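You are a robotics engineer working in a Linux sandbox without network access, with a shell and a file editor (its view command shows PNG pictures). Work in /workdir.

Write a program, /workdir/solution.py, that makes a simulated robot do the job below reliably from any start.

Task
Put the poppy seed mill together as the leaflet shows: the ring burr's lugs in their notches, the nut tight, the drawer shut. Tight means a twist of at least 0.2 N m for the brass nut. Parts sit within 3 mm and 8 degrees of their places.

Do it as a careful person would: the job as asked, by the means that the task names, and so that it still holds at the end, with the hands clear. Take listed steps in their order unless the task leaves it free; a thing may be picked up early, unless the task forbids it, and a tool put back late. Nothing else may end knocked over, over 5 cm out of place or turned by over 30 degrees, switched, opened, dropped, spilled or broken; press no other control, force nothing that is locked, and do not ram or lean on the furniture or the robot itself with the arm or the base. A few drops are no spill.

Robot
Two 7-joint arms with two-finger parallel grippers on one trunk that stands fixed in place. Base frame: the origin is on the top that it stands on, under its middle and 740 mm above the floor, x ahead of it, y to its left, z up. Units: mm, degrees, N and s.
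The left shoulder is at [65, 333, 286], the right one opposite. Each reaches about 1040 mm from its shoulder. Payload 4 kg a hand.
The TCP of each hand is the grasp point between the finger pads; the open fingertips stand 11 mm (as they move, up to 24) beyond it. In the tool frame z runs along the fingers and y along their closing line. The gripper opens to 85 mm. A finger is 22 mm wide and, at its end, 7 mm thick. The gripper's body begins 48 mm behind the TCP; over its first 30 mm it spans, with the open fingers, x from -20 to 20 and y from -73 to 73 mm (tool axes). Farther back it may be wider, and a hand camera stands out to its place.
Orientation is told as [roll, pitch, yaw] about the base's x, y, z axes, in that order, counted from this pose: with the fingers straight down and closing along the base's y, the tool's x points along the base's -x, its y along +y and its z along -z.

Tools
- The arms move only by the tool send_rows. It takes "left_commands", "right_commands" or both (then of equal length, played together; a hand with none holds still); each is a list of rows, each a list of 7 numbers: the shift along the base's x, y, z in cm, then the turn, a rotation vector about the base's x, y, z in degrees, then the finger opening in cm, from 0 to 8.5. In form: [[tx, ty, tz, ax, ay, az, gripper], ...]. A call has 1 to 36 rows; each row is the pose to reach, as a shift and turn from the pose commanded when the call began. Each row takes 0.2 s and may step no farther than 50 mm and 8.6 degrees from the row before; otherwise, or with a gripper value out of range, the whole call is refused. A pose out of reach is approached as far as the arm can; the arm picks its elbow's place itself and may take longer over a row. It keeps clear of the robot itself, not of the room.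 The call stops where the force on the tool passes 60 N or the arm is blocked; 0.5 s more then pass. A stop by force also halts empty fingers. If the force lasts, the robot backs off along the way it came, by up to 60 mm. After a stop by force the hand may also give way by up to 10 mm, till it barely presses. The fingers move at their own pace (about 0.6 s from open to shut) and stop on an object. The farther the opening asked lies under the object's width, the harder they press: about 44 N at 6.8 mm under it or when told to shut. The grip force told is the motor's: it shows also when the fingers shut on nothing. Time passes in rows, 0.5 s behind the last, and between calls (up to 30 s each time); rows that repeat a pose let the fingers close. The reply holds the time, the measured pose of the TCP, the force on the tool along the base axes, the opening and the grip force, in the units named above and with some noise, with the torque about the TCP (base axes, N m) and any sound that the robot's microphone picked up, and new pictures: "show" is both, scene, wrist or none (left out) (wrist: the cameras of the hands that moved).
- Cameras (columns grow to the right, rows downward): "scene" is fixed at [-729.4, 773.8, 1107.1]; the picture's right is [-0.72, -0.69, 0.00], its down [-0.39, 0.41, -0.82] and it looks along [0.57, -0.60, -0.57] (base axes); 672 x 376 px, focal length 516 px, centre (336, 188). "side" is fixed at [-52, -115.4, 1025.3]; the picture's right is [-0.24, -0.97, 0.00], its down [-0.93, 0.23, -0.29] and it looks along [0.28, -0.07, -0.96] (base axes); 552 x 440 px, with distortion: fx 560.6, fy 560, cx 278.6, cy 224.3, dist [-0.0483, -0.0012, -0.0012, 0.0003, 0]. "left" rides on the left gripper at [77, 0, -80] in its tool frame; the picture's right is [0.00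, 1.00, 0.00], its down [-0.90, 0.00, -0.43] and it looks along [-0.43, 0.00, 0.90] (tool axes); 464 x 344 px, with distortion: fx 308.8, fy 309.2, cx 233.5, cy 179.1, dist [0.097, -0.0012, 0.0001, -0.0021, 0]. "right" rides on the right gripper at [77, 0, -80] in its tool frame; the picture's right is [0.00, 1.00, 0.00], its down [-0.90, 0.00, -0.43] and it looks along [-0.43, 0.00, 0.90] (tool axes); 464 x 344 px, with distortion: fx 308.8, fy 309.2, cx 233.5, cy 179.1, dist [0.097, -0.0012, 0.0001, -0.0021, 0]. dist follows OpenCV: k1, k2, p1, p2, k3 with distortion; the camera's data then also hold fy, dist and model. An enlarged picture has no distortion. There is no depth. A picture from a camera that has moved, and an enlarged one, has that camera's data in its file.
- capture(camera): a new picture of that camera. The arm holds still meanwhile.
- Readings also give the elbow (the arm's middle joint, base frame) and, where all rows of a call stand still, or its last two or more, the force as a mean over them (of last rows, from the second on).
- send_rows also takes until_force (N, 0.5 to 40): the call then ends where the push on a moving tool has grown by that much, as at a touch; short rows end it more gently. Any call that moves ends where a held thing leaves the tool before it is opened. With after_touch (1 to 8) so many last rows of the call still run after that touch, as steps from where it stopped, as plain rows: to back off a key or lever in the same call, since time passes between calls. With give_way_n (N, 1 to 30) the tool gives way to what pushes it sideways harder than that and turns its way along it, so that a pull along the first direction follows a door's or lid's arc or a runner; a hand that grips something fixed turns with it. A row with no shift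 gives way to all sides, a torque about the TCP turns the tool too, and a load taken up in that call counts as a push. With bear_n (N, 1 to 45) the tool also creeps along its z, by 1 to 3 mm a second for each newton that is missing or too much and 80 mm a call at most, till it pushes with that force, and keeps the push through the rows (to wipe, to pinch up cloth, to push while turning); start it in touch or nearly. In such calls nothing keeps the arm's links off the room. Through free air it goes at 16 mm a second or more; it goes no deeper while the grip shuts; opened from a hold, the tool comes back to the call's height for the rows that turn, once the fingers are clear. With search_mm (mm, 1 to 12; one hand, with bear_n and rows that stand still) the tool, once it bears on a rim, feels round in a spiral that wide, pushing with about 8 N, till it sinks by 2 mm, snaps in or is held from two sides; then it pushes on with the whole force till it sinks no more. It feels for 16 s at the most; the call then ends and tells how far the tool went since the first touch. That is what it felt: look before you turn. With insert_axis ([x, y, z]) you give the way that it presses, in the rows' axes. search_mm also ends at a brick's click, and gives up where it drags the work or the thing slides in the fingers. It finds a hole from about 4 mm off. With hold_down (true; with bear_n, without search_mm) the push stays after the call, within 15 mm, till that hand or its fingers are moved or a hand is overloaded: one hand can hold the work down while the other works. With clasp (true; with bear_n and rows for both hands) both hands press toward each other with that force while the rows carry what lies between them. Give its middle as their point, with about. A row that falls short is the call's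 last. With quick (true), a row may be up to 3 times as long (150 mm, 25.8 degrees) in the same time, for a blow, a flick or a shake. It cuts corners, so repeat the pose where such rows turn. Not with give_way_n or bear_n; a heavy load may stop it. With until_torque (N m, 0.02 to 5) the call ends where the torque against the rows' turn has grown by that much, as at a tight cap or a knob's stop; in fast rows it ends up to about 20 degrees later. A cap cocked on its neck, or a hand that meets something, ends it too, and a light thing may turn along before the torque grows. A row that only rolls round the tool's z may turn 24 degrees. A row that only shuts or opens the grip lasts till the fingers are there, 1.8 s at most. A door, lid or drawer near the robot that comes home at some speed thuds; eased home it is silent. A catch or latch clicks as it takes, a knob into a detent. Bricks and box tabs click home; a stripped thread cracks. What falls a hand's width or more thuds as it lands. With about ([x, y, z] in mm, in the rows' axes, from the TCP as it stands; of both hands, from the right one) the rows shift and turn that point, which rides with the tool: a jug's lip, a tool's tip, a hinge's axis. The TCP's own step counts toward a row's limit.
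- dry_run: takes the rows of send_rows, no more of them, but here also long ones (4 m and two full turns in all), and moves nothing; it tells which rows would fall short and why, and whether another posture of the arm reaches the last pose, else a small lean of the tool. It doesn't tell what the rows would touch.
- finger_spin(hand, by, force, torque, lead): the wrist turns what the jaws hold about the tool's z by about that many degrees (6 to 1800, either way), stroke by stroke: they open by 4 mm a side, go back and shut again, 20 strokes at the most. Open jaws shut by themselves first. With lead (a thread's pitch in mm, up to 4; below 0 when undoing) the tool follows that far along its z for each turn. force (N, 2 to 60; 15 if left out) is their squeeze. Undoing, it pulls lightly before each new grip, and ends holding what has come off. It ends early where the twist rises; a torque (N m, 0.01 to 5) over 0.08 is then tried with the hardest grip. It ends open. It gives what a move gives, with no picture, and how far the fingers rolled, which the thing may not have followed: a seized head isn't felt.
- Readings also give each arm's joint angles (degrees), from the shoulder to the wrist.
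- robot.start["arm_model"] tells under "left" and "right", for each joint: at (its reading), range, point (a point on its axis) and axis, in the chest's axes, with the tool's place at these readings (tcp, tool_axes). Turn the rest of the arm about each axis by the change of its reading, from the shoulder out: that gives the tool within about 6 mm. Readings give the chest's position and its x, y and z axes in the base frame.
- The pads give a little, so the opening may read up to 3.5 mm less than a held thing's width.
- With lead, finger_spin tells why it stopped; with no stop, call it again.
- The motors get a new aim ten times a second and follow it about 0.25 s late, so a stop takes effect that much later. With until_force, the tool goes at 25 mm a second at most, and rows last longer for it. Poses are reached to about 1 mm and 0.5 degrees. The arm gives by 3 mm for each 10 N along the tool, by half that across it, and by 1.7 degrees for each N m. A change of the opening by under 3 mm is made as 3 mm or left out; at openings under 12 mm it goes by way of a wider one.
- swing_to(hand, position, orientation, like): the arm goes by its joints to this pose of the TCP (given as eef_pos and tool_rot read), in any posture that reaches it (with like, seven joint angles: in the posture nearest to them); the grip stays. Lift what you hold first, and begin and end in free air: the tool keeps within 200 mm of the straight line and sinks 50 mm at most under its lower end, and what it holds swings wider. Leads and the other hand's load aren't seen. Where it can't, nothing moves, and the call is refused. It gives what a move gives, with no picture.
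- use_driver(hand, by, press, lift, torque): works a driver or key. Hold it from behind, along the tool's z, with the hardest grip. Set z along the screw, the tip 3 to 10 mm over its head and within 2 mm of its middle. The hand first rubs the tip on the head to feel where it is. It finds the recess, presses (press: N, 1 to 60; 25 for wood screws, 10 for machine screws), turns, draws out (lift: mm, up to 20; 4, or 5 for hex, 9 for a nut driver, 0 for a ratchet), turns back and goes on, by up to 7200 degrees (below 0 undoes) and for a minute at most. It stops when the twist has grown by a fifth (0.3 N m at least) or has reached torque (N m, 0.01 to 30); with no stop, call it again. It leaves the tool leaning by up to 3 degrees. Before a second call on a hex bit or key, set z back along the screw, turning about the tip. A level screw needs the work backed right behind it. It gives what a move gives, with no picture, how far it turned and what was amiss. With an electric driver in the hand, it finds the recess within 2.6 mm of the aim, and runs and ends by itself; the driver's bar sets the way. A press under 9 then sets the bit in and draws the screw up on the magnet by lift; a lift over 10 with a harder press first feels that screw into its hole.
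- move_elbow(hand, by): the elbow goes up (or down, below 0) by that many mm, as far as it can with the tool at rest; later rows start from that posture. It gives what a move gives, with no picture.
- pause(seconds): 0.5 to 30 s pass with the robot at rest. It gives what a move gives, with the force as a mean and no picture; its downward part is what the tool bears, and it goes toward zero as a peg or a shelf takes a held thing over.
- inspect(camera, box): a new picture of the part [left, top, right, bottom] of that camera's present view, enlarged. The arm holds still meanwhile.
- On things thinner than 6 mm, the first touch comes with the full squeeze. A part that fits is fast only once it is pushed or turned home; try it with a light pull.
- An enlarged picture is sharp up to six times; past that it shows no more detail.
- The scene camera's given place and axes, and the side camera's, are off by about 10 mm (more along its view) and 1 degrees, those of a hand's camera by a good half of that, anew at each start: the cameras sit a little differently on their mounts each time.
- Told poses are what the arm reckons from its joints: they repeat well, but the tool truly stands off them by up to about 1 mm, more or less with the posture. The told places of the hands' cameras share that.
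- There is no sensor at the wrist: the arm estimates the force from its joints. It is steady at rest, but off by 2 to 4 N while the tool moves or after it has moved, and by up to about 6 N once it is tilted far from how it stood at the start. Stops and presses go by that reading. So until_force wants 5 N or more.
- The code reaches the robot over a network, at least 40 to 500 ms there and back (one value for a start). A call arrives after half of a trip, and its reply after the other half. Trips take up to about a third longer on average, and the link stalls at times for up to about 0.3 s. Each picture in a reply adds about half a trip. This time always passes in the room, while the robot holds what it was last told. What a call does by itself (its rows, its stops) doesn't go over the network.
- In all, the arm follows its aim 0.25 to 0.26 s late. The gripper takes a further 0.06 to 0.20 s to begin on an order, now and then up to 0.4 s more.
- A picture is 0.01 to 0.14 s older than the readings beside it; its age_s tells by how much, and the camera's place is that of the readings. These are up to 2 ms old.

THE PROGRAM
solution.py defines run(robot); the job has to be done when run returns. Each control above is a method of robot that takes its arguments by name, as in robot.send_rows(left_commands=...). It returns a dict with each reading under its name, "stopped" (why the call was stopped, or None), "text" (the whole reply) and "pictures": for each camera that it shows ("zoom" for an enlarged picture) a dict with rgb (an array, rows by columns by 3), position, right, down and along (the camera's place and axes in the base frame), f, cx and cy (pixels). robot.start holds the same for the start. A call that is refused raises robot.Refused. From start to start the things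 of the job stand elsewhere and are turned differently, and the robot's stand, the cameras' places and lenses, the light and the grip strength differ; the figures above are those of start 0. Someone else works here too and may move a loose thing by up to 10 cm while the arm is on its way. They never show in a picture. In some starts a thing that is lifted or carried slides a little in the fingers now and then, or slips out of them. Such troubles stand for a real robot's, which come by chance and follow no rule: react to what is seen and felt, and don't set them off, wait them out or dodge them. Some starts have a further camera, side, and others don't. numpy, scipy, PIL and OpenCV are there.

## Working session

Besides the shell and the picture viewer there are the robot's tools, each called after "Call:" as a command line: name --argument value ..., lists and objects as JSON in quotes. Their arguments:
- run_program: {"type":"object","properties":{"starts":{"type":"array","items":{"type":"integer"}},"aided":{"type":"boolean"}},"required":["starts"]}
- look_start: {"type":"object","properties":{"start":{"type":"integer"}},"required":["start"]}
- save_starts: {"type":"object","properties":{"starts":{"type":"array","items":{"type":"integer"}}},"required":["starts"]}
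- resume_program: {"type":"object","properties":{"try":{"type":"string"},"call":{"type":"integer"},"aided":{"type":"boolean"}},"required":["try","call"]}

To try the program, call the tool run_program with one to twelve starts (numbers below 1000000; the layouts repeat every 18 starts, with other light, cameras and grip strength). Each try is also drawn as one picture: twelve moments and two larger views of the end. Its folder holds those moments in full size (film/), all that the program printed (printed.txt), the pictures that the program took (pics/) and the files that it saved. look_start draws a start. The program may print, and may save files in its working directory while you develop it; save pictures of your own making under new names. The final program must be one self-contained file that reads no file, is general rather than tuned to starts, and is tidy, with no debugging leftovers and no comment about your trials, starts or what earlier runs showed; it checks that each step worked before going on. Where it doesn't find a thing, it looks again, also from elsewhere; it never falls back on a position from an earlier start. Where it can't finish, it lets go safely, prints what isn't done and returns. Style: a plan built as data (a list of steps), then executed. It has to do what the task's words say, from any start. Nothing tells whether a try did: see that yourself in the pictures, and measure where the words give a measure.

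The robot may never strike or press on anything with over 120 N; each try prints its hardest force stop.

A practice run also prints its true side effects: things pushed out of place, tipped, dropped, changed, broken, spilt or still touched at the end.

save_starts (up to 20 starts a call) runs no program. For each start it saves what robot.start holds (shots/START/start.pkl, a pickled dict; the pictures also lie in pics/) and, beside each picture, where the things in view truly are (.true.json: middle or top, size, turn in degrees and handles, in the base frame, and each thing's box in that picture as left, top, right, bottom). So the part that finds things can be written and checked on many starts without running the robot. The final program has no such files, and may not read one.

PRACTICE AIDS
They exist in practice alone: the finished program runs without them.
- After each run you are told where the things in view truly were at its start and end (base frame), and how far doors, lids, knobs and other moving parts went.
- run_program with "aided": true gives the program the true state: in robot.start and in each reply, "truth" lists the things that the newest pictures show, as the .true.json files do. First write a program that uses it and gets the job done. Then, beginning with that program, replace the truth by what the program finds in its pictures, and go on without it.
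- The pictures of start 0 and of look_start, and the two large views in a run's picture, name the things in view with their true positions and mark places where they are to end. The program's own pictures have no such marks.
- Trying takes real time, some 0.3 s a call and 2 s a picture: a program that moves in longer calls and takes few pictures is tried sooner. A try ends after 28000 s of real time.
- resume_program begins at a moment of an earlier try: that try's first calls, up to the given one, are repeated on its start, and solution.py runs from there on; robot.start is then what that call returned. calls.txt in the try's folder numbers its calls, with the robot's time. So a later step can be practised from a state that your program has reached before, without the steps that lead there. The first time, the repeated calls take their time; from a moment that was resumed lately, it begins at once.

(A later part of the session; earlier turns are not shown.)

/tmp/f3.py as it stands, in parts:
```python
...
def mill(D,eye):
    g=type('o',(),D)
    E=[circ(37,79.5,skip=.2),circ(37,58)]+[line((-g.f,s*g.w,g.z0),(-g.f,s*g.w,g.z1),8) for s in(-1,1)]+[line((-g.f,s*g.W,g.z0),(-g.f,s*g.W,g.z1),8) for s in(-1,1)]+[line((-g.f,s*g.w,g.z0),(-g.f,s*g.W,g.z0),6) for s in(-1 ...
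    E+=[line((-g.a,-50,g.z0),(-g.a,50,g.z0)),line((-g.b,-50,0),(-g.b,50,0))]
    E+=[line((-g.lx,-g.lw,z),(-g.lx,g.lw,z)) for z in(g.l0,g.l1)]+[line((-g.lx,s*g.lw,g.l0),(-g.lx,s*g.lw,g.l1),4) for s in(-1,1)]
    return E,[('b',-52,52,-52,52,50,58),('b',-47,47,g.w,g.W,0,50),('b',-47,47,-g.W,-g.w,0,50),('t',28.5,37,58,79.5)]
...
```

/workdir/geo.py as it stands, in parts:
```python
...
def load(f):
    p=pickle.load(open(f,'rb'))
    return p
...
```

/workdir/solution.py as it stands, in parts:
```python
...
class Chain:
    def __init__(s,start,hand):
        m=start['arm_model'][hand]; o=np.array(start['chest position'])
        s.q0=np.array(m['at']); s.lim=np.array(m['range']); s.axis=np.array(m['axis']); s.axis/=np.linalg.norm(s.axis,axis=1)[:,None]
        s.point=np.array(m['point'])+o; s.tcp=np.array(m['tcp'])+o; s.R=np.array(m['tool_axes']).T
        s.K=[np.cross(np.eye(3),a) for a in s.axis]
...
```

View /workdir/v/a.png

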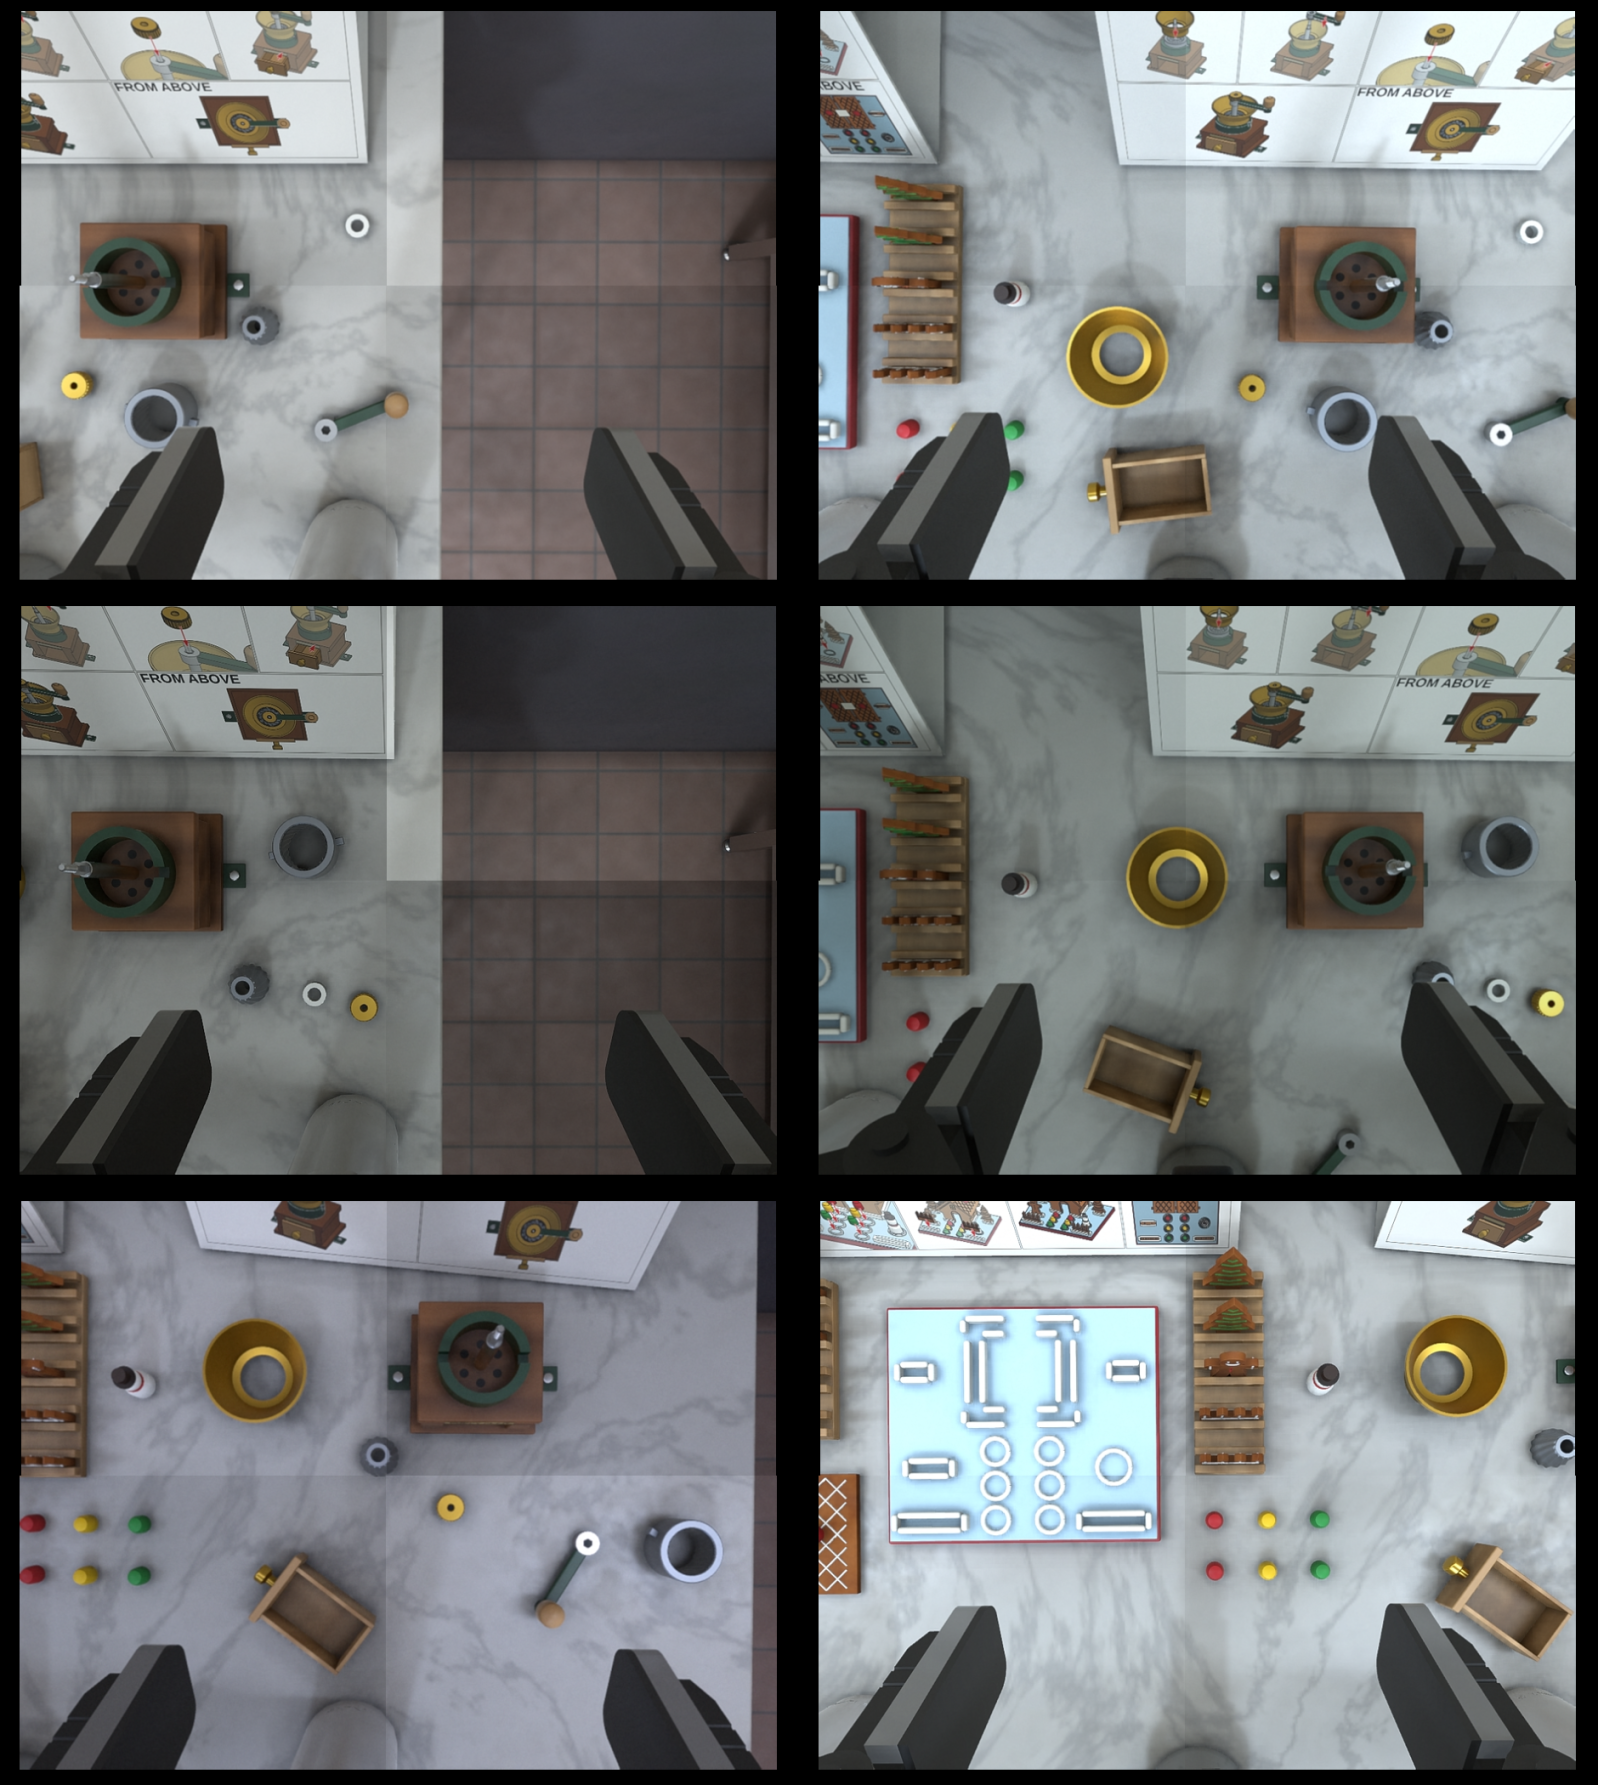

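```bash
cd /workdir; mkdir -p src; cat > src/a_geometry.py <<'E'
"""Put the poppy seed mill together as its leaflet shows.

The hand cameras survey the table and are calibrated on the bare mill. PLAN (at the end of the
file) lists the leaflet's steps. For each part a planner picks an arm and a grasp that are clear of
everything, the part is measured on the table and again in the fingers, it is fitted with guarded
moves, and its seat is checked in a picture. Units are mm, degrees and N; poses are 4 x 4 matrices.
"""
from dataclasses import dataclass, field
from functools import cached_property

import cv2
import numpy as np
from scipy.spatial.transform import Rotation


class Setback(Exception):
    """A step did not work out; it may be tried again."""


# ---------------------------------------------------------------------------------- geometry

UP = np.array([0.0, 0.0, 1.0])


def frame(position=(0, 0, 0), rotation=np.eye(3)):
    pose = np.eye(4)
    pose[:3, :3], pose[:3, 3] = rotation, position
    return pose


def shift(x=0.0, y=0.0, z=0.0):
    return frame((x, y, z))


def turn(axis, degrees):
    return frame(rotation=Rotation.from_euler(axis, degrees, degrees=True).as_matrix())


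def nudge(vector):
    """The pose given by a shift and a rotation vector."""
    return frame(vector[:3], Rotation.from_rotvec(vector[3:], degrees=True).as_matrix())


def moved(pose, offset):
    """The pose, or poses, shifted along the base axes."""
    result = np.array(pose)
    result[..., :3, 3] += offset
    return result


def carry(pose, points):
    """Points (..., n, 3) taken from the frame of a pose (..., 4, 4) to its parent frame."""
    return points @ np.swapaxes(pose[..., :3, :3], -1, -2) + pose[..., None, :3, 3]


def invert(pose):
    return np.linalg.inv(pose)


def heading(pose):
    return np.degrees(np.arctan2(pose[1, 0] - pose[0, 1], pose[0, 0] + pose[1, 1]))


def lean(pose):
    return np.degrees(np.arccos(np.clip(pose[2, 2], -1, 1)))


def unit(vectors):
    return vectors / np.maximum(np.linalg.norm(vectors, axis=-1, keepdims=True), 1e-9)


FINGERS_DOWN = turn("y", 180)


class Solid:
    """A convex solid bounded by planes, or a convex (r, z) outline swept about an upright axis."""

    def __init__(self, normals, offsets, axis_x=None):
        self.normals, self.offsets, self.axis_x = np.array(normals), np.array(offsets), axis_x

    def distance(self, points):
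        if self.axis_x is not None:
            radius = np.hypot(points[..., 0] - self.axis_x, points[..., 1])
            points = np.stack([radius, points[..., 2]], -1)
        gaps = points @ self.normals.T - self.offsets
        return np.linalg.norm(np.maximum(gaps, 0), axis=-1) + np.minimum(gaps.max(-1), 0)


def box(x, y, z):
    low, high = np.sort([x, y, z], axis=1).T
    return Solid(np.vstack([np.eye(3), -np.eye(3)]), np.r_[high, -low])


def lathe(outline, axis_x=0.0):
    """The outline's (r, z) corners run anticlockwise."""
    corners = np.array(outline, float)
    normals = unit((np.roll(corners, -1, 0) - corners)[:, ::-1] * [1, -1])
    return Solid(normals, (normals * corners).sum(1), axis_x)


def tube(inner, outer, bottom, top, axis_x=0.0):
    return lathe([(inner, bottom), (outer, bottom), (outer, top), (inner, top)], axis_x)


def rod(radius, bottom, top, axis_x=0.0):
    return tube(-radius, radius, bottom, top, axis_x)


def distance_to(bodies, points):
    """Signed distance from points to the nearest of the bodies, each a (pose, solids) pair."""
    nearest = np.full(points.shape[:-1], np.inf)
    for pose, solids in bodies:
        local = (points - pose[:3, 3]) @ pose[:3, :3]
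        for solid in solids:
            nearest = np.minimum(nearest, solid.distance(local))
    return nearest


def circle(radius, z, count=40, x=0.0, y=0.0):
    """Edge samples: rows of a point and its tangent."""
    angle = (np.arange(count) + 0.5) * 2 * np.pi / count
    cos, sin, zero = np.cos(angle), np.sin(angle), np.zeros(count)
    return np.c_[x + radius * cos, y + radius * sin, zero + z, -sin, cos, zero]


def lines(corners, count=8, closed=False):
    """Edge samples along a chain of corners, keeping off the corners themselves."""
    corners = np.array(corners, float)
    ends = np.roll(corners, -1, 0) if closed else corners[1:]
    share = np.linspace(0.15, 0.85, count)[:, None]
    return np.vstack([np.c_[a + share * (b - a), np.tile(unit(b - a), (count, 1))]
                      for a, b in zip(corners, ends)])


def rectangle(x, y, z, count=8):
    return lines([(x[0], y[0], z), (x[1], y[0], z), (x[1], y[1], z), (x[0], y[1], z)], count, True)


def mirrored(edges, axis):
    """The edge samples together with their mirror image in x (0) or y (1)."""
    flip = np.ones(6)
    flip[[axis, axis + 3]] = -1
    return np.vstack([edges, edges * flip])

E
cat > src/b_shapes.py <<'E'

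# ------------------------------------------------------------------------ the mill and its parts

@dataclass(eq=False)
class Shape:
    """A thing in its own frame: z up from its underside."""
    name: str
    size: float                     # radius about `middle` that takes in all of it
    middle: tuple
    solids: list
    face: np.ndarray                # edge samples of one level face, by which it is searched for
    edges: np.ndarray               # its other edge samples
    colours: list                   # (colour, edge samples on a patch that shows it)
    flanks: list = field(default_factory=list)   # cylinders (radius, bottom, top, axis x)
    period: float = 0.0             # the turn about z that leaves it alike; 0 if it is round
    face_period: float = 0.0        # the same for its face alone

    def outline(self, eye):
        """All edge samples, with the flanks as they show from the eye."""
        samples = [self.face, self.edges]
        for radius, bottom, top, x in self.flanks:
            reach = max(np.hypot(eye[0] - x, eye[1]), 1e-6)
            if reach > 0.15 * abs(eye[2] - top) + radius:
                for side in (-1, 1):
                    angle = np.arctan2(eye[1], eye[0] - x) + side * np.arccos(radius / reach)
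                    foot = (x + radius * np.cos(angle), radius * np.sin(angle))
                    samples.append(lines([(*foot, bottom), (*foot, top)], 6))
        return np.vstack(samples)


def notched(edges):
    return edges[np.abs(edges[:, 0]) > 6]


def polygon(apothem, z, sides):
    angle = (np.arange(sides) + 0.5) * 2 * np.pi / sides
    radius = apothem / np.cos(np.pi / sides)
    return lines(np.c_[radius * np.cos(angle), radius * np.sin(angle), np.full(sides, z)], 3, True)


# The mill's x runs from its drawer opening to its back; the notches and bolts lie along its y.
DECK, HOUSING_TOP, SHOULDER, HEX_TOP, SHAFT_TIP = 58.0, 79.5, 126.0, 137.0, 151.3
SILL, OPENING_X = 8.0, -47.5

MILL = Shape(
    "mill", 100, (0, 0, 70),
    solids=[box((-52, 52), (-52, 52), (0, DECK)), box((-12, 12), (-80, 80), (0, 3)),
            tube(28.5, 37, DECK, HOUSING_TOP), rod(6, DECK, SHOULDER), rod(4.6, SHOULDER, HEX_TOP),
            rod(3, HEX_TOP, SHAFT_TIP)],
    face=notched(np.vstack([circle(37, HOUSING_TOP, 56), circle(28.4, HOUSING_TOP, 48)])),
    edges=np.vstack(
        [rectangle((-51.7, 51.7), (-51.7, 51.7), DECK - 0.3, 10), circle(5.9, SHOULDER - 0.3, 16),
         circle(2, SHAFT_TIP, 8), circle(37, DECK),
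         mirrored(lines([(-11.8, 54, 3), (-11.8, 79.8, 3), (11.8, 79.8, 3), (11.8, 54, 3)], 6), 1),
         mirrored(mirrored(lines([(4.25, 29, HOUSING_TOP), (4.25, 37, HOUSING_TOP)], 3), 0), 1)]
        + [circle(3.5, DECK + 0.3, 10, 16 * np.cos(a), 16 * np.sin(a))
           for a in np.radians(np.arange(0, 360, 60))]),
    colours=[("green", notched(circle(32.7, HOUSING_TOP))),
             ("wood", rectangle((-45, 45), (-45, 45), DECK))],
    flanks=[(5.9, 90, SHOULDER, 0), (2.9, HEX_TOP + 1, SHAFT_TIP - 1, 0)], period=180)

WASHER = Shape(
    "thrust washer", 13, (0, 0, 4), solids=[tube(6.4, 11.5, 0, 8)],
    face=np.vstack([circle(11.3, 7.9), circle(6.5, 7.9, 28)]), edges=circle(11.4, 0.2, 24),
    colours=[("white", circle(9, 8)), ("table", circle(17, 0))])

CONE = Shape(
    "cone burr", 24, (0, 0, 13),
    solids=[tube(6.4, 19.4, 0, 6), lathe([(6.4, 6), (19.4, 6), (11, 26), (6.4, 26)])],
    face=np.vstack([circle(10.7, 26), circle(6.7, 26, 32)]), edges=circle(19, 1, 24),
    colours=[("steel", circle(8.7, 26)), ("dim", circle(15.5, 16)), ("dark", circle(4, 26, 12))])

RING = Shape(
    "ring burr", 37, (0, 0, 17),
    solids=[tube(21.4, 27.9, 0, 34), box((27, 34.8), (-3.1, 3.1), (14, 20.5)),
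            box((-34.8, -27), (-3.1, 3.1), (14, 20.5))],
    face=np.vstack([circle(27.3, 34, 48), circle(21.3, 34, 48)]),
    edges=np.vstack([circle(27.9, 0.5, 24), mirrored(np.vstack([
        lines([(28.5, -3.1, 20.3), (34.8, -3.1, 20.3), (34.8, 3.1, 20.3), (28.5, 3.1, 20.3)], 5),
        lines([(34.8, -3.1, 20.3), (34.8, -3.1, 14), (34.8, 3.1, 14), (34.8, 3.1, 20.3)], 3)]), 0)]),
    colours=[("steel", circle(24.3, 34))], flanks=[(27.9, 1, 33, 0)], period=180)

FUNNEL = Shape(
    "brass funnel", 52, (0, 0, 20),
    solids=[tube(29, 33, 0, 12), tube(21.6, 33, 9.5, 11.5),
            lathe([(29.3, 11.5), (32.5, 11.5), (47, 40), (44.3, 40)])],
    face=np.vstack([circle(46.9, 40, 56), circle(44.2, 40, 56)]),
    edges=np.vstack([circle(29.3, 11.5), circle(21.6, 11.3), circle(33, 0.3)]),
    colours=[("brass", circle(38, 28.5)), ("brass", circle(45.6, 40))])

CRANK_ARM = 75.0
CRANK = Shape(
    "crank", 53, (37, 0, 18),
    solids=[tube(4.2, 11, 0, 12), box((10, CRANK_ARM + 6), (-6, 6), (0, 9.5)),
            rod(11.3, 12, 40, CRANK_ARM)],
    face=np.vstack([circle(11, 12, 32)[2:-2], mirrored(lines([(9, 6, 9), (64, 6, 9)], 20), 1)]),
    edges=np.vstack([polygon(4.1, 12, 6), circle(11, 0.3, 20)]),
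    colours=[("green", lines([(10, 0, 9.5), (58, 0, 9.5)])), ("steel", circle(8, 12, 16)),
             ("wood", circle(4, 40.5, 8, CRANK_ARM))],
    flanks=[(11.3, 22, 33, CRANK_ARM)], period=360, face_period=360)

NUT = Shape(
    "brass nut", 16, (0, 0, 7), solids=[tube(3.2, 12.9, 0, 14)],
    face=np.vstack([circle(12.3, 14), circle(3.6, 14, 24)]), edges=circle(12.9, 0.8, 24),
    colours=[("brass", circle(9.5, 14)), ("brass", circle(6, 14, 16))])

# The drawer's x runs from the back of its front plate to its rear wall; its knob is at -x.
DRAWER_LENGTH, DRAWER_HALF, KNOB_END, KNOB_Z, KNOB_RADIUS = 87.0, 29.3, -29.0, 18.5, 8.5
DRAWER = Shape(
    "seed drawer", 70, (29, 0, 18),
    solids=[box((-8, 0), (-36, 36), (0, 37)), box((0, 87), (-29.3, 29.3), (0, 3)),
            box((0, 87), (25.7, 29.3), (0, 31.6)), box((0, 87), (-29.3, -25.7), (0, 31.6)),
            box((84, 87), (-29.3, 29.3), (0, 31.6)), box((-29, -8), (-8, 8), (10.5, 26.5))],
    face=np.vstack([lines([(0, -29.2, 31.6), (87, -29.2, 31.6), (87, 29.2, 31.6), (0, 29.2, 31.6)], 14),
                    lines([(0, -25.7, 31.6), (84, -25.7, 31.6), (84, 25.7, 31.6), (0, 25.7, 31.6)], 12),
                    lines([(-7.7, -40, 36.5), (-7.7, 40, 36.5)], 14),
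                    lines([(0, -40, 36.5), (0, 40, 36.5)], 14)]),
    edges=mirrored(np.vstack([
        lines([(0, 29.2, 0.2), (87, 29.2, 0.2), (87, 29.2, 31.6)], 6),
        lines([(-7.7, 35.7, 0.2), (-7.7, 35.7, 36.5), (0, 35.7, 36.5), (0, 35.7, 0.2)], 4),
        lines([(-7.7, 0, 0.2), (-7.7, 35.7, 0.2)], 4), lines([(87, 0, 0.2), (87, 29.2, 0.2)], 4)]), 1),
    colours=[("wood", rectangle((-4, 85.5), (-27.5, 27.5), 32)),
             ("brass", circle(2.5, 27.2, 8, -24.5))], period=360, face_period=360)

E
cat > src/c_vision.py <<'E'

# ------------------------------------------------------------------------------------ vision

def sample(image, pixels):
    """Bilinear samples of an image at pixels (..., 2)."""
    flat = pixels.reshape(len(pixels), -1, 2).astype(np.float32)
    values = cv2.remap(image, flat, None, cv2.INTER_LINEAR, borderMode=cv2.BORDER_REPLICATE)
    return values.reshape(*pixels.shape[:-1], -1)


def edge_field(tones):
    """Edge directions as doubled angles, of length 1 on a clear edge and near 0 in the grain."""
    dx, dy = cv2.Scharr(tones, -1, 1, 0) / 32, cv2.Scharr(tones, -1, 0, 1) / 32
    xx, yy, xy = (dx * dx).sum(2), (dy * dy).sum(2), (dx * dy).sum(2)
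    energy = xx + yy
    grain = 5 * np.median(energy[energy > 0]) + 2e-5 if energy.any() else 1.0
    return np.dstack([xx - yy, 2 * xy]) / (energy + grain)[..., None]


def doubled(normals):
    return np.stack([normals[..., 0] ** 2 - normals[..., 1] ** 2,
                     2 * normals[..., 0] * normals[..., 1]], -1)


@dataclass
class Camera:
    """A hand camera: where it is told to sit on the tool, and how far it truly sits off that."""
    on_tool: np.ndarray
    error: np.ndarray = field(default_factory=lambda: np.zeros(6))
    calibrated: bool = False


def picture_pose(picture):
    axes = np.array([picture["right"], picture["down"], picture["along"]]).T
    return frame(picture["position"], Rotation.from_matrix(axes).as_matrix())


def stitched(tiles):
    """One picture made of overlapping enlargements from one place, evened out in exposure."""
    focal = tiles[0]["f"]
    spans = [(np.array([[0, 0], t["rgb"].shape[1::-1]]) - [t["cx"], t["cy"]]) * focal / t["f"]
             for t in tiles]
    low, high = np.min(spans, (0, 1)), np.max(spans, (0, 1))
    size = tuple(np.floor(high - low).astype(int))
    whole, filled = np.zeros((*size[::-1], 3), np.float32), np.zeros(size[::-1], bool)
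    for tile, span in zip(tiles, spans):
        scale = focal / tile["f"]
        warp = np.c_[scale * np.eye(2), span[0] - low + (scale - 1) / 2]
        piece = cv2.warpAffine(tile["rgb"].astype(np.float32), warp, size,
                               borderMode=cv2.BORDER_REPLICATE)
        covers = cv2.warpAffine(np.ones(tile["rgb"].shape[:2], np.float32), warp, size) > 0.99
        shared = covers & filled
        if shared.any():
            piece *= np.median((whole[shared] + 1) / (piece[shared] + 1), axis=0)
        whole[~filled] = piece[~filled]
        filled |= covers
    return {**tiles[0], "rgb": whole, "f": focal, "cx": -low[0], "cy": -low[1]}


class View:
    """An undistorted picture from a hand camera; `fingers` are the bodies that block it."""

    def __init__(self, picture, camera, fingers=()):
        self.rgb = np.asarray(picture["rgb"], np.float32)
        self.focal, self.centre = picture["f"], np.array([picture["cx"], picture["cy"]]) - 0.5
        self.told, self.camera, self.fingers = picture_pose(picture), camera, list(fingers)

    @property
    def pose(self):
        return self.told @ nudge(self.camera.error)

    @cached_property
    def logs(self):
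        return np.log(cv2.GaussianBlur(self.rgb, (0, 0), 0.8) + 12)

    @cached_property
    def tones(self):
        """Brightness and three channels of colour, all free of the exposure."""
        light = self.logs.mean(2, keepdims=True)
        return np.dstack([light, 1.5 * (self.logs - light)])

    @cached_property
    def hues(self):
        """Redness, yellowness and brightness, with the colour cast of the greys taken out."""
        hues = np.dstack([-np.diff(self.logs, axis=2), self.tones[..., 0]])
        pale = hues[::4, ::4].reshape(-1, 3)
        pale = pale[(np.abs(pale[:, :2]).max(1) < 0.16) & (pale[:, 2] >= np.median(pale[:, 2]))]
        if len(pale) > 200:
            hues[..., :2] -= np.median(pale[:, :2], axis=0)
        return hues

    @cached_property
    def field(self):
        return edge_field(self.tones)

    def project(self, points, pose=None):
        pose = self.pose if pose is None else pose
        local = (points - pose[:3, 3]) @ pose[:3, :3]
        return local[..., :2] / np.maximum(local[..., 2:], 1) * self.focal + self.centre

    def scale(self, point):
        """Pixels per mm at a point."""
        return self.focal / np.linalg.norm(point - self.pose[:3, 3])

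    def frames(self, pixels):
        return ((pixels > 2) & (pixels < np.array(self.rgb.shape[1::-1]) - 3)).all(-1)

    def sees(self, points, bodies=()):
        """Which points lie in the picture, hidden neither by the bodies nor by the fingers."""
        rays = self.pose[:3, 3] - points
        near = points[:, None] + unit(rays)[:, None] * np.geomspace(0.8, 110, 50)[:, None]
        far = self.pose[:3, 3] - unit(rays)[:, None] * np.arange(70, 150, 4.0)[:, None]
        beyond = np.arange(70, 150, 4.0) > np.linalg.norm(rays, axis=1)[:, None]
        return (self.frames(self.project(points)) & (distance_to(bodies, near).min(1) > -0.5)
                & ((distance_to(self.fingers, far) > 1.0) | beyond).all(1))

    def from_above(self, image, z, corner, size, step):
        """The image laid on the level z; pixel (i, j) lies at x, y = corner + step * (i, j)."""
        pose = self.pose
        lens = np.array([[self.focal, 0, self.centre[0]], [0, self.focal, self.centre[1]], [0, 0, 1]])
        plane = np.c_[[step, 0, 0], [0, step, 0], np.r_[corner, z] - pose[:3, 3]]
        warp = lens @ pose[:3, :3].T @ plane
        flags = cv2.INTER_LINEAR | cv2.WARP_INVERSE_MAP
        covered = cv2.warpPerspective(np.ones(image.shape[:2], np.uint8), warp, size,
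                                      flags=cv2.WARP_INVERSE_MAP)
        return cv2.warpPerspective(image, warp, size, flags=flags, borderMode=cv2.BORDER_REPLICATE), covered

    def footprint(self, z):
        """The lowest and highest x, y that the picture shows on the level z."""
        pose, (height, width) = self.pose, self.rgb.shape[:2]
        corners = (np.array([[0, 0], [width, 0], [0, height], [width, height]]) - self.centre) / self.focal
        rays = unit(np.c_[corners, np.ones(4)] @ pose[:3, :3].T)
        points = pose[:2, 3] + rays[:, :2] * (pose[2, 3] - z) / np.maximum(-rays[:, 2:], 0.35)
        return points.min(0), points.max(0)


def visible_edges(view, shape, pose, others=()):
    edges = shape.outline(carry(invert(pose), view.pose[None, :3, 3])[0])
    return edges[view.sees(carry(pose, edges[:, :3]), [(pose, shape.solids), *others])]


def edges_in_picture(view, edges, pose):
    """Pixels and unit normals of edge samples, for one pose or for many."""
    pixels = view.project(carry(pose, edges[:, :3]))
    along = view.project(carry(pose, edges[:, :3] + 0.1 * edges[:, 3:])) - pixels
    return pixels, unit(along[..., ::-1] * [1, -1])


def agreement(view, edges, poses, slack=0.3):
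    """How well the picture shows the edges at each pose: 1 for all of them, 0 by chance."""
    if len(edges) < 12:
        return np.zeros(len(poses))
    pixels, normals = edges_in_picture(view, edges, poses)
    reach = max(0.5, slack * view.scale(poses[0, :3, 3]))
    found = [(sample(view.field, pixels + side * reach * normals) * doubled(normals)).sum(-1)
             for side in (-1, 0, 1)]
    return np.max(found, 0).mean(1)


def match_edges(view, edges, pose, reach):
    """Look for each edge sample within reach (mm); gives the samples, pixels and normals found."""
    pixels, normals = edges_in_picture(view, edges, pose)
    span = max(2, round(reach * view.scale(pose[:3, 3])))
    across = np.arange(-span - 1, span + 1.1, 0.5)
    strip = (pixels[:, None, None] + normals[:, None, None] * across[:, None, None]
             + (normals[:, ::-1] * [1, -1])[:, None, None] * np.arange(-2, 3)[:, None])
    profile = sample(view.tones, strip).mean(2)
    slope = np.linalg.norm(profile[:, 2:] - profile[:, :-2], axis=2)
    before, peak, after, across = slope[:, :-2], slope[:, 1:-1], slope[:, 2:], across[2:-2]
    merit = ((peak > before) & (peak >= after)) * np.sqrt(peak) * np.exp(-0.8 * (across / span) ** 2)
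    rows, best = np.arange(len(edges)), merit.argmax(1)
    before, peak, after = before[rows, best], peak[rows, best], after[rows, best]
    offset = across[best] + 0.25 * np.clip((before - after) / np.minimum(before - 2 * peak + after, -1e-6), -2, 2)
    good = (peak > 0.02) & (merit[rows, best] > 0)
    return edges[good, :3], (pixels + offset[:, None] * normals)[good], normals[good]


def misfit(view, matches, pose, eye=None):
    """Distances in mm from the matched samples to their edges in the picture."""
    points, pixels, normals = matches
    return ((view.project(carry(pose, points), eye) - pixels) * normals).sum(1) / view.scale(pose[:3, 3])


def solve(residuals, start, spread, tolerance):
    """Robust least squares; each unknown is expected within its spread of zero (0 fixes it)."""
    values, spread = np.array(start, float), np.asarray(spread, float)
    free = np.flatnonzero(spread)
    prior = (0.5 / spread[free]) ** 2
    for _ in range(3):
        errors = residuals(values)
        slopes = np.array([residuals(values + 1e-3 * step) - errors
                           for step in np.eye(len(values))[free]]) / 1e-3
        weighted = slopes / (1 + (errors / tolerance) ** 2)
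        values[free] -= np.linalg.solve(weighted @ slopes.T + np.diag(prior),
                                        weighted @ errors + prior * values[free])
    return values


def refine(view, shape, pose, spread, reaches=(2.5, 1.5, 0.8, 0.5), about=None, others=(), start=None):
    """Fit a pose to the picture's edges by a nudge in the frame `about`; gives it and its score."""
    about = pose if about is None else about
    rest, values = invert(about) @ pose, np.zeros(6) if start is None else start

    def nudged(vector):
        return about @ nudge(vector) @ rest

    for index, reach in enumerate(reaches):
        if index % 2 == 0:
            edges = visible_edges(view, shape, nudged(values), others)
        if len(edges) < 12:
            return pose, 0.0
        matches = match_edges(view, edges, nudged(values), reach)
        values = solve(lambda v: misfit(view, matches, nudged(v)), values, spread, reach / 4)
    return nudged(values), agreement(view, edges, nudged(values)[None])[0]


def has_colour(colour, red, yellow, light):
    """Test hues; light is the brightness relative to the table round about."""
    grey = (np.abs(red) < 0.13) & (yellow > -0.26) & (yellow < 0.15)
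    return {"green": (red < -0.1) & (yellow > -0.08),
            "wood": (red > 0.09) & (yellow > 0.08) & (yellow < 2.2 * red + 0.1),
            "brass": (yellow > 0.22) & (red > -0.05) & (yellow > 1.5 * red),
            "steel": grey, "white": grey & (light > 0.03), "table": grey & (light > -0.33),
            "dim": grey & (light < -0.12), "dark": light < -0.45}[colour]


def colour_match(view, shape, pose, others=()):
    """The least share of a colour patch that shows its colour."""
    around = view.project(carry(pose, circle(shape.size + 9, 0, 32, *shape.middle[:2])[:, :3]))
    table = np.percentile(sample(view.hues, around)[:, 2], 60)
    shares = []
    for colour, patch in shape.colours:
        points = carry(pose, patch[:, :3])
        points = points[view.sees(points + 0.3 * UP, [(pose, shape.solids), *others])]
        if len(points) >= 3:
            red, yellow, light = sample(view.hues, view.project(points)).T
            shares.append(has_colour(colour, red, yellow, light - table).mean())
    return min(shares, default=0.0)


def face_candidates(view, shape, count):
    """Upright poses on the table at which the shape's face best matches the picture."""
    level, step = np.median(shape.face[:, 2]), np.clip(shape.size / 40, 0.6, 1.2)
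    low, high = view.footprint(level)
    half = int((np.abs(shape.face[:, :2] - shape.middle[:2]).max() * 1.45) / step) + 2
    size = tuple(((high - low) / step).astype(int) + 1)
    blur = max(0.3, 0.5 * step * view.scale(np.r_[(low + high) / 2, level]))
    tones, covered = view.from_above(cv2.GaussianBlur(view.tones, (0, 0), blur), level, low, size, step)
    directions = cv2.GaussianBlur(edge_field(tones * covered[..., None]), (0, 0), 0.8)
    directions *= cv2.erode(covered, np.ones((5, 5)))[..., None]
    directions = cv2.copyMakeBorder(directions, *[half] * 4, cv2.BORDER_CONSTANT)
    best, best_yaw = np.full(size[::-1], -1.0, np.float32), np.zeros(size[::-1])
    for yaw in np.arange(0, shape.face_period or 1, 4):
        rotation = turn("z", yaw)[:2, :2]
        spots = np.round((shape.face[:, :2] - shape.middle[:2]) @ rotation.T / step).astype(int) + half
        template = np.zeros((2 * half + 1, 2 * half + 1, 2), np.float32)
        np.add.at(template, (spots[:, 1], spots[:, 0]), -doubled(shape.face[:, 3:5] @ rotation.T))
        score = cv2.matchTemplate(directions, template / len(spots), cv2.TM_CCORR)
        best_yaw[score > best] = yaw
        best = np.maximum(best, score)
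    poses = []
    for _ in range(count):
        _, score, _, (i, j) = cv2.minMaxLoc(best)
        if score < 0.2:
            break
        cv2.circle(best, (i, j), int(0.5 * shape.size / step), -1, -1)
        poses.append(shift(*(low + step * np.array([i, j]))) @ turn("z", best_yaw[j, i])
                     @ shift(-shape.middle[0], -shape.middle[1]))
    return poses


def best_heading(view, shape, pose, others=()):
    """The pose turned so that the details off its face match best."""
    poses = np.array([pose @ turn("z", yaw) for yaw in np.arange(0, shape.period, 1.5)])
    pixels, normals = edges_in_picture(view, shape.edges, poses)
    found = (sample(view.field, pixels) * doubled(normals)).sum(-1)
    for first in range(0, len(poses), 6):
        some = poses[min(first + 3, len(poses) - 1)]
        found[first:first + 6] *= view.sees(carry(some, shape.edges[:, :3]), [(some, shape.solids), *others])
    return poses[found.sum(1).argmax()]


def detect(view, shape, others=(), count=6):
    """Where the shape stands on the table: (pose, score), or None if the view does not show it."""
    spread = [20, 20, 0.1 if view.camera.calibrated else 5, 0, 0, 20 if shape.face_period else 0]
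    found = []
    for pose in face_candidates(view, shape, count):
        if colour_match(view, shape, pose, others) < 0.3:
            continue
        pose, score = refine(view, shape, pose, spread, others=others)
        if shape.period and not shape.face_period:
            pose = best_heading(view, shape, pose, others)
            pose, score = refine(view, shape, pose, [*spread[:5], 10], (1.2, 0.8, 0.5), others=others)
        shown = view.sees(carry(pose, shape.face[:, :3]), others).mean()
        colour = colour_match(view, shape, pose, others)
        if score > 0.45 and colour > 0.55 and shown > 0.4:
            found.append((pose, score * colour * (0.5 + 0.5 * shown)))
    return max(found, key=lambda item: item[1], default=None)


def calibrate(sightings, mill):
    """Find a camera's mounting error and the mill's pose from (view, pose seen in it) pairs."""
    camera = sightings[0][0].camera
    values, spread = np.r_[camera.error, np.zeros(6)], [6, 6, 6, 0.7, 0.7, 0.7, 10, 10, 1, 0, 0, 5]

    def residuals(vector):
        return np.concatenate([misfit(view, found, mill @ nudge(vector[6:]), view.told @ nudge(vector[:6]))
                               for (view, _), found in zip(sightings, matches)])

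    for reach in (2.0, 1.5, 1.0, 0.6):
        matches = [match_edges(view, visible_edges(view, MILL, pose), pose, min(reach, 1.2))
                   for view, pose in sightings]
        values = solve(residuals, values, spread, 2 * reach if reach == 2 else reach / 4)
        camera.error = values[:6]
        sightings = [(view, mill @ nudge(values[6:])) for view, _ in sightings]
    return sightings[0][1], np.median(np.abs(residuals(values)))

E
cat > build.sh <<'E'
#!/bin/bash
# usage: build.sh [devtail.py]   -> core.py (for offline import) and solution.py
cd /workdir; cat src/*.py > core.py; cp core.py solution.py; for f in "$@"; do cat $f >> solution.py; done
E
chmod +x build.sh; cat src/*.py > core.py
cat > /tmp/t1.py <<'E'
import sys,glob,json,pickle,time; sys.path.insert(0,'/workdir')
from core import *
np.set_printoptions(precision=1,suppress=True)
for s in (0,3,4,5,11,13):
    th={}
    for f in glob.glob(f'shots/{s}/pics/*.true.json'):
        for t in json.load(open(f))['things']: th[t['name']]=t
    for h in('right','left'):
        T=[pickle.load(open(f'runs/007_start{s}/{h}{k}.pkl','rb')) for k in range(4)]
        fing=[(frame(T[0]['p'],T[0]['R']),[box((-13,13),(q*42,q*60),(-60,11)) for q in(-1,1)])]
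        v=View(stitched(T),Camera(None),fing); t0=time.time(); out=[]
        for sh in (MILL,WASHER,CONE,RING,FUNNEL,CRANK,NUT,DRAWER):
            r=detect(v,sh)
            if r is None: out.append(sh.name[-4:]+' -'); continue
            c=carry(r[0],np.array([sh.middle]))[0]
            if sh is MILL: out.append(f'mill {c[:2]} {heading(r[0]):.0f} {r[1]:.2f}'); continue
            t=th[sh.name]; dy=(heading(r[0])-t['yaw']-(90 if sh is DRAWER else 0)+sh.period/2)%sh.period-sh.period/2 if sh.period else 0
            out.append(f"{sh.name[-4:]} {np.linalg.norm(c[:2]-t['centre'][:2]):.0f}"+(f'/{dy:.0f}' if sh.period else '')+f' {r[1]:.2f}')
        print(s,h[0],' | '.join(out),f'{time.time()-t0:.1f}s')
E
python3 /tmp/t1.py
```

```text
0 r mill [ 316.6 -153.7] -0 0.85 | sher 6 0.98 | burr 6 0.94 | burr - | nnel - | rank - |  nut 7 0.96 | awer - 8.9s
0 l mill [ 314.6 -137.4] 179 0.85 | sher 13 0.88 | burr 11 0.74 | burr 9/0 0.80 | nnel 5 0.99 | rank 13/5 0.73 |  nut 8 0.96 | awer 7/-1 0.91 10.6s
3 r mill [ 364.9 -204.2] 179 0.81 | sher 9 0.94 | burr 8 0.89 | burr 9/10 0.56 | nnel - | rank - |  nut 7 0.96 | awer - 8.3s
3 l mill [ 370.6 -193.2] 0 0.83 | sher - | burr - | burr 4/0 0.54 | nnel 3 0.98 | rank 8/0 0.76 |  nut 9 0.94 | awer 4/0 0.71 8.7s
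4 r mill [ 320.2 -152.7] 0 0.86 | sher 1 0.96 | burr 1 0.94 | burr 4/-0 0.81 | nnel - | rank - |  nut 2 0.97 | awer - 11.1s
4 l mill [ 322.4 -144. ] 0 0.86 | sher 5 0.73 | burr - | burr 3/0 0.82 | nnel 4 0.99 | rank - |  nut 7 0.97 | awer 5/0 0.91 9.5s
5 r mill [ 412.7 -150.9] 0 0.86 | sher 6 0.75 | burr 5 0.97 | burr 4/-0 0.84 | nnel - | rank - |  nut 5 0.51 | awer - 8.8s
5 l mill [ 410.5 -138.5] 0 0.83 | sher 12 0.67 | burr 10 0.89 | burr 10/1 0.65 | nnel 8 0.99 | rank 8/1 0.86 |  nut 13 0.44 | awer 9/-1 0.90 8.8s
11 r mill [ 408.2 -446.9] -0 0.89 | sher 134 0.67 | burr 9 0.96 | burr 11/-0 0.91 | nnel 8 0.99 | rank 10/1 0.92 |  nut 11 0.98 | awer 11/-0 0.86 8.6s
11 l mill - | sher - | burr - | burr - | nnel 7 0.98 | rank - |  nut - | awer 12/1 0.74 8.9s
13 r mill [ 418.3 -246.5] 0 0.89 | sher 4 0.73 | burr 3 0.89 | burr 2/1 0.82 | nnel 2 0.83 | rank - |  nut 4 0.91 | awer 3/0 0.95 11.1s
13 l mill [ 418.  -242.5] 179 0.81 | sher 5 0.92 | burr - | burr - | nnel 5 0.98 | rank - |  nut - | awer 5/0 0.86 7.3s
```

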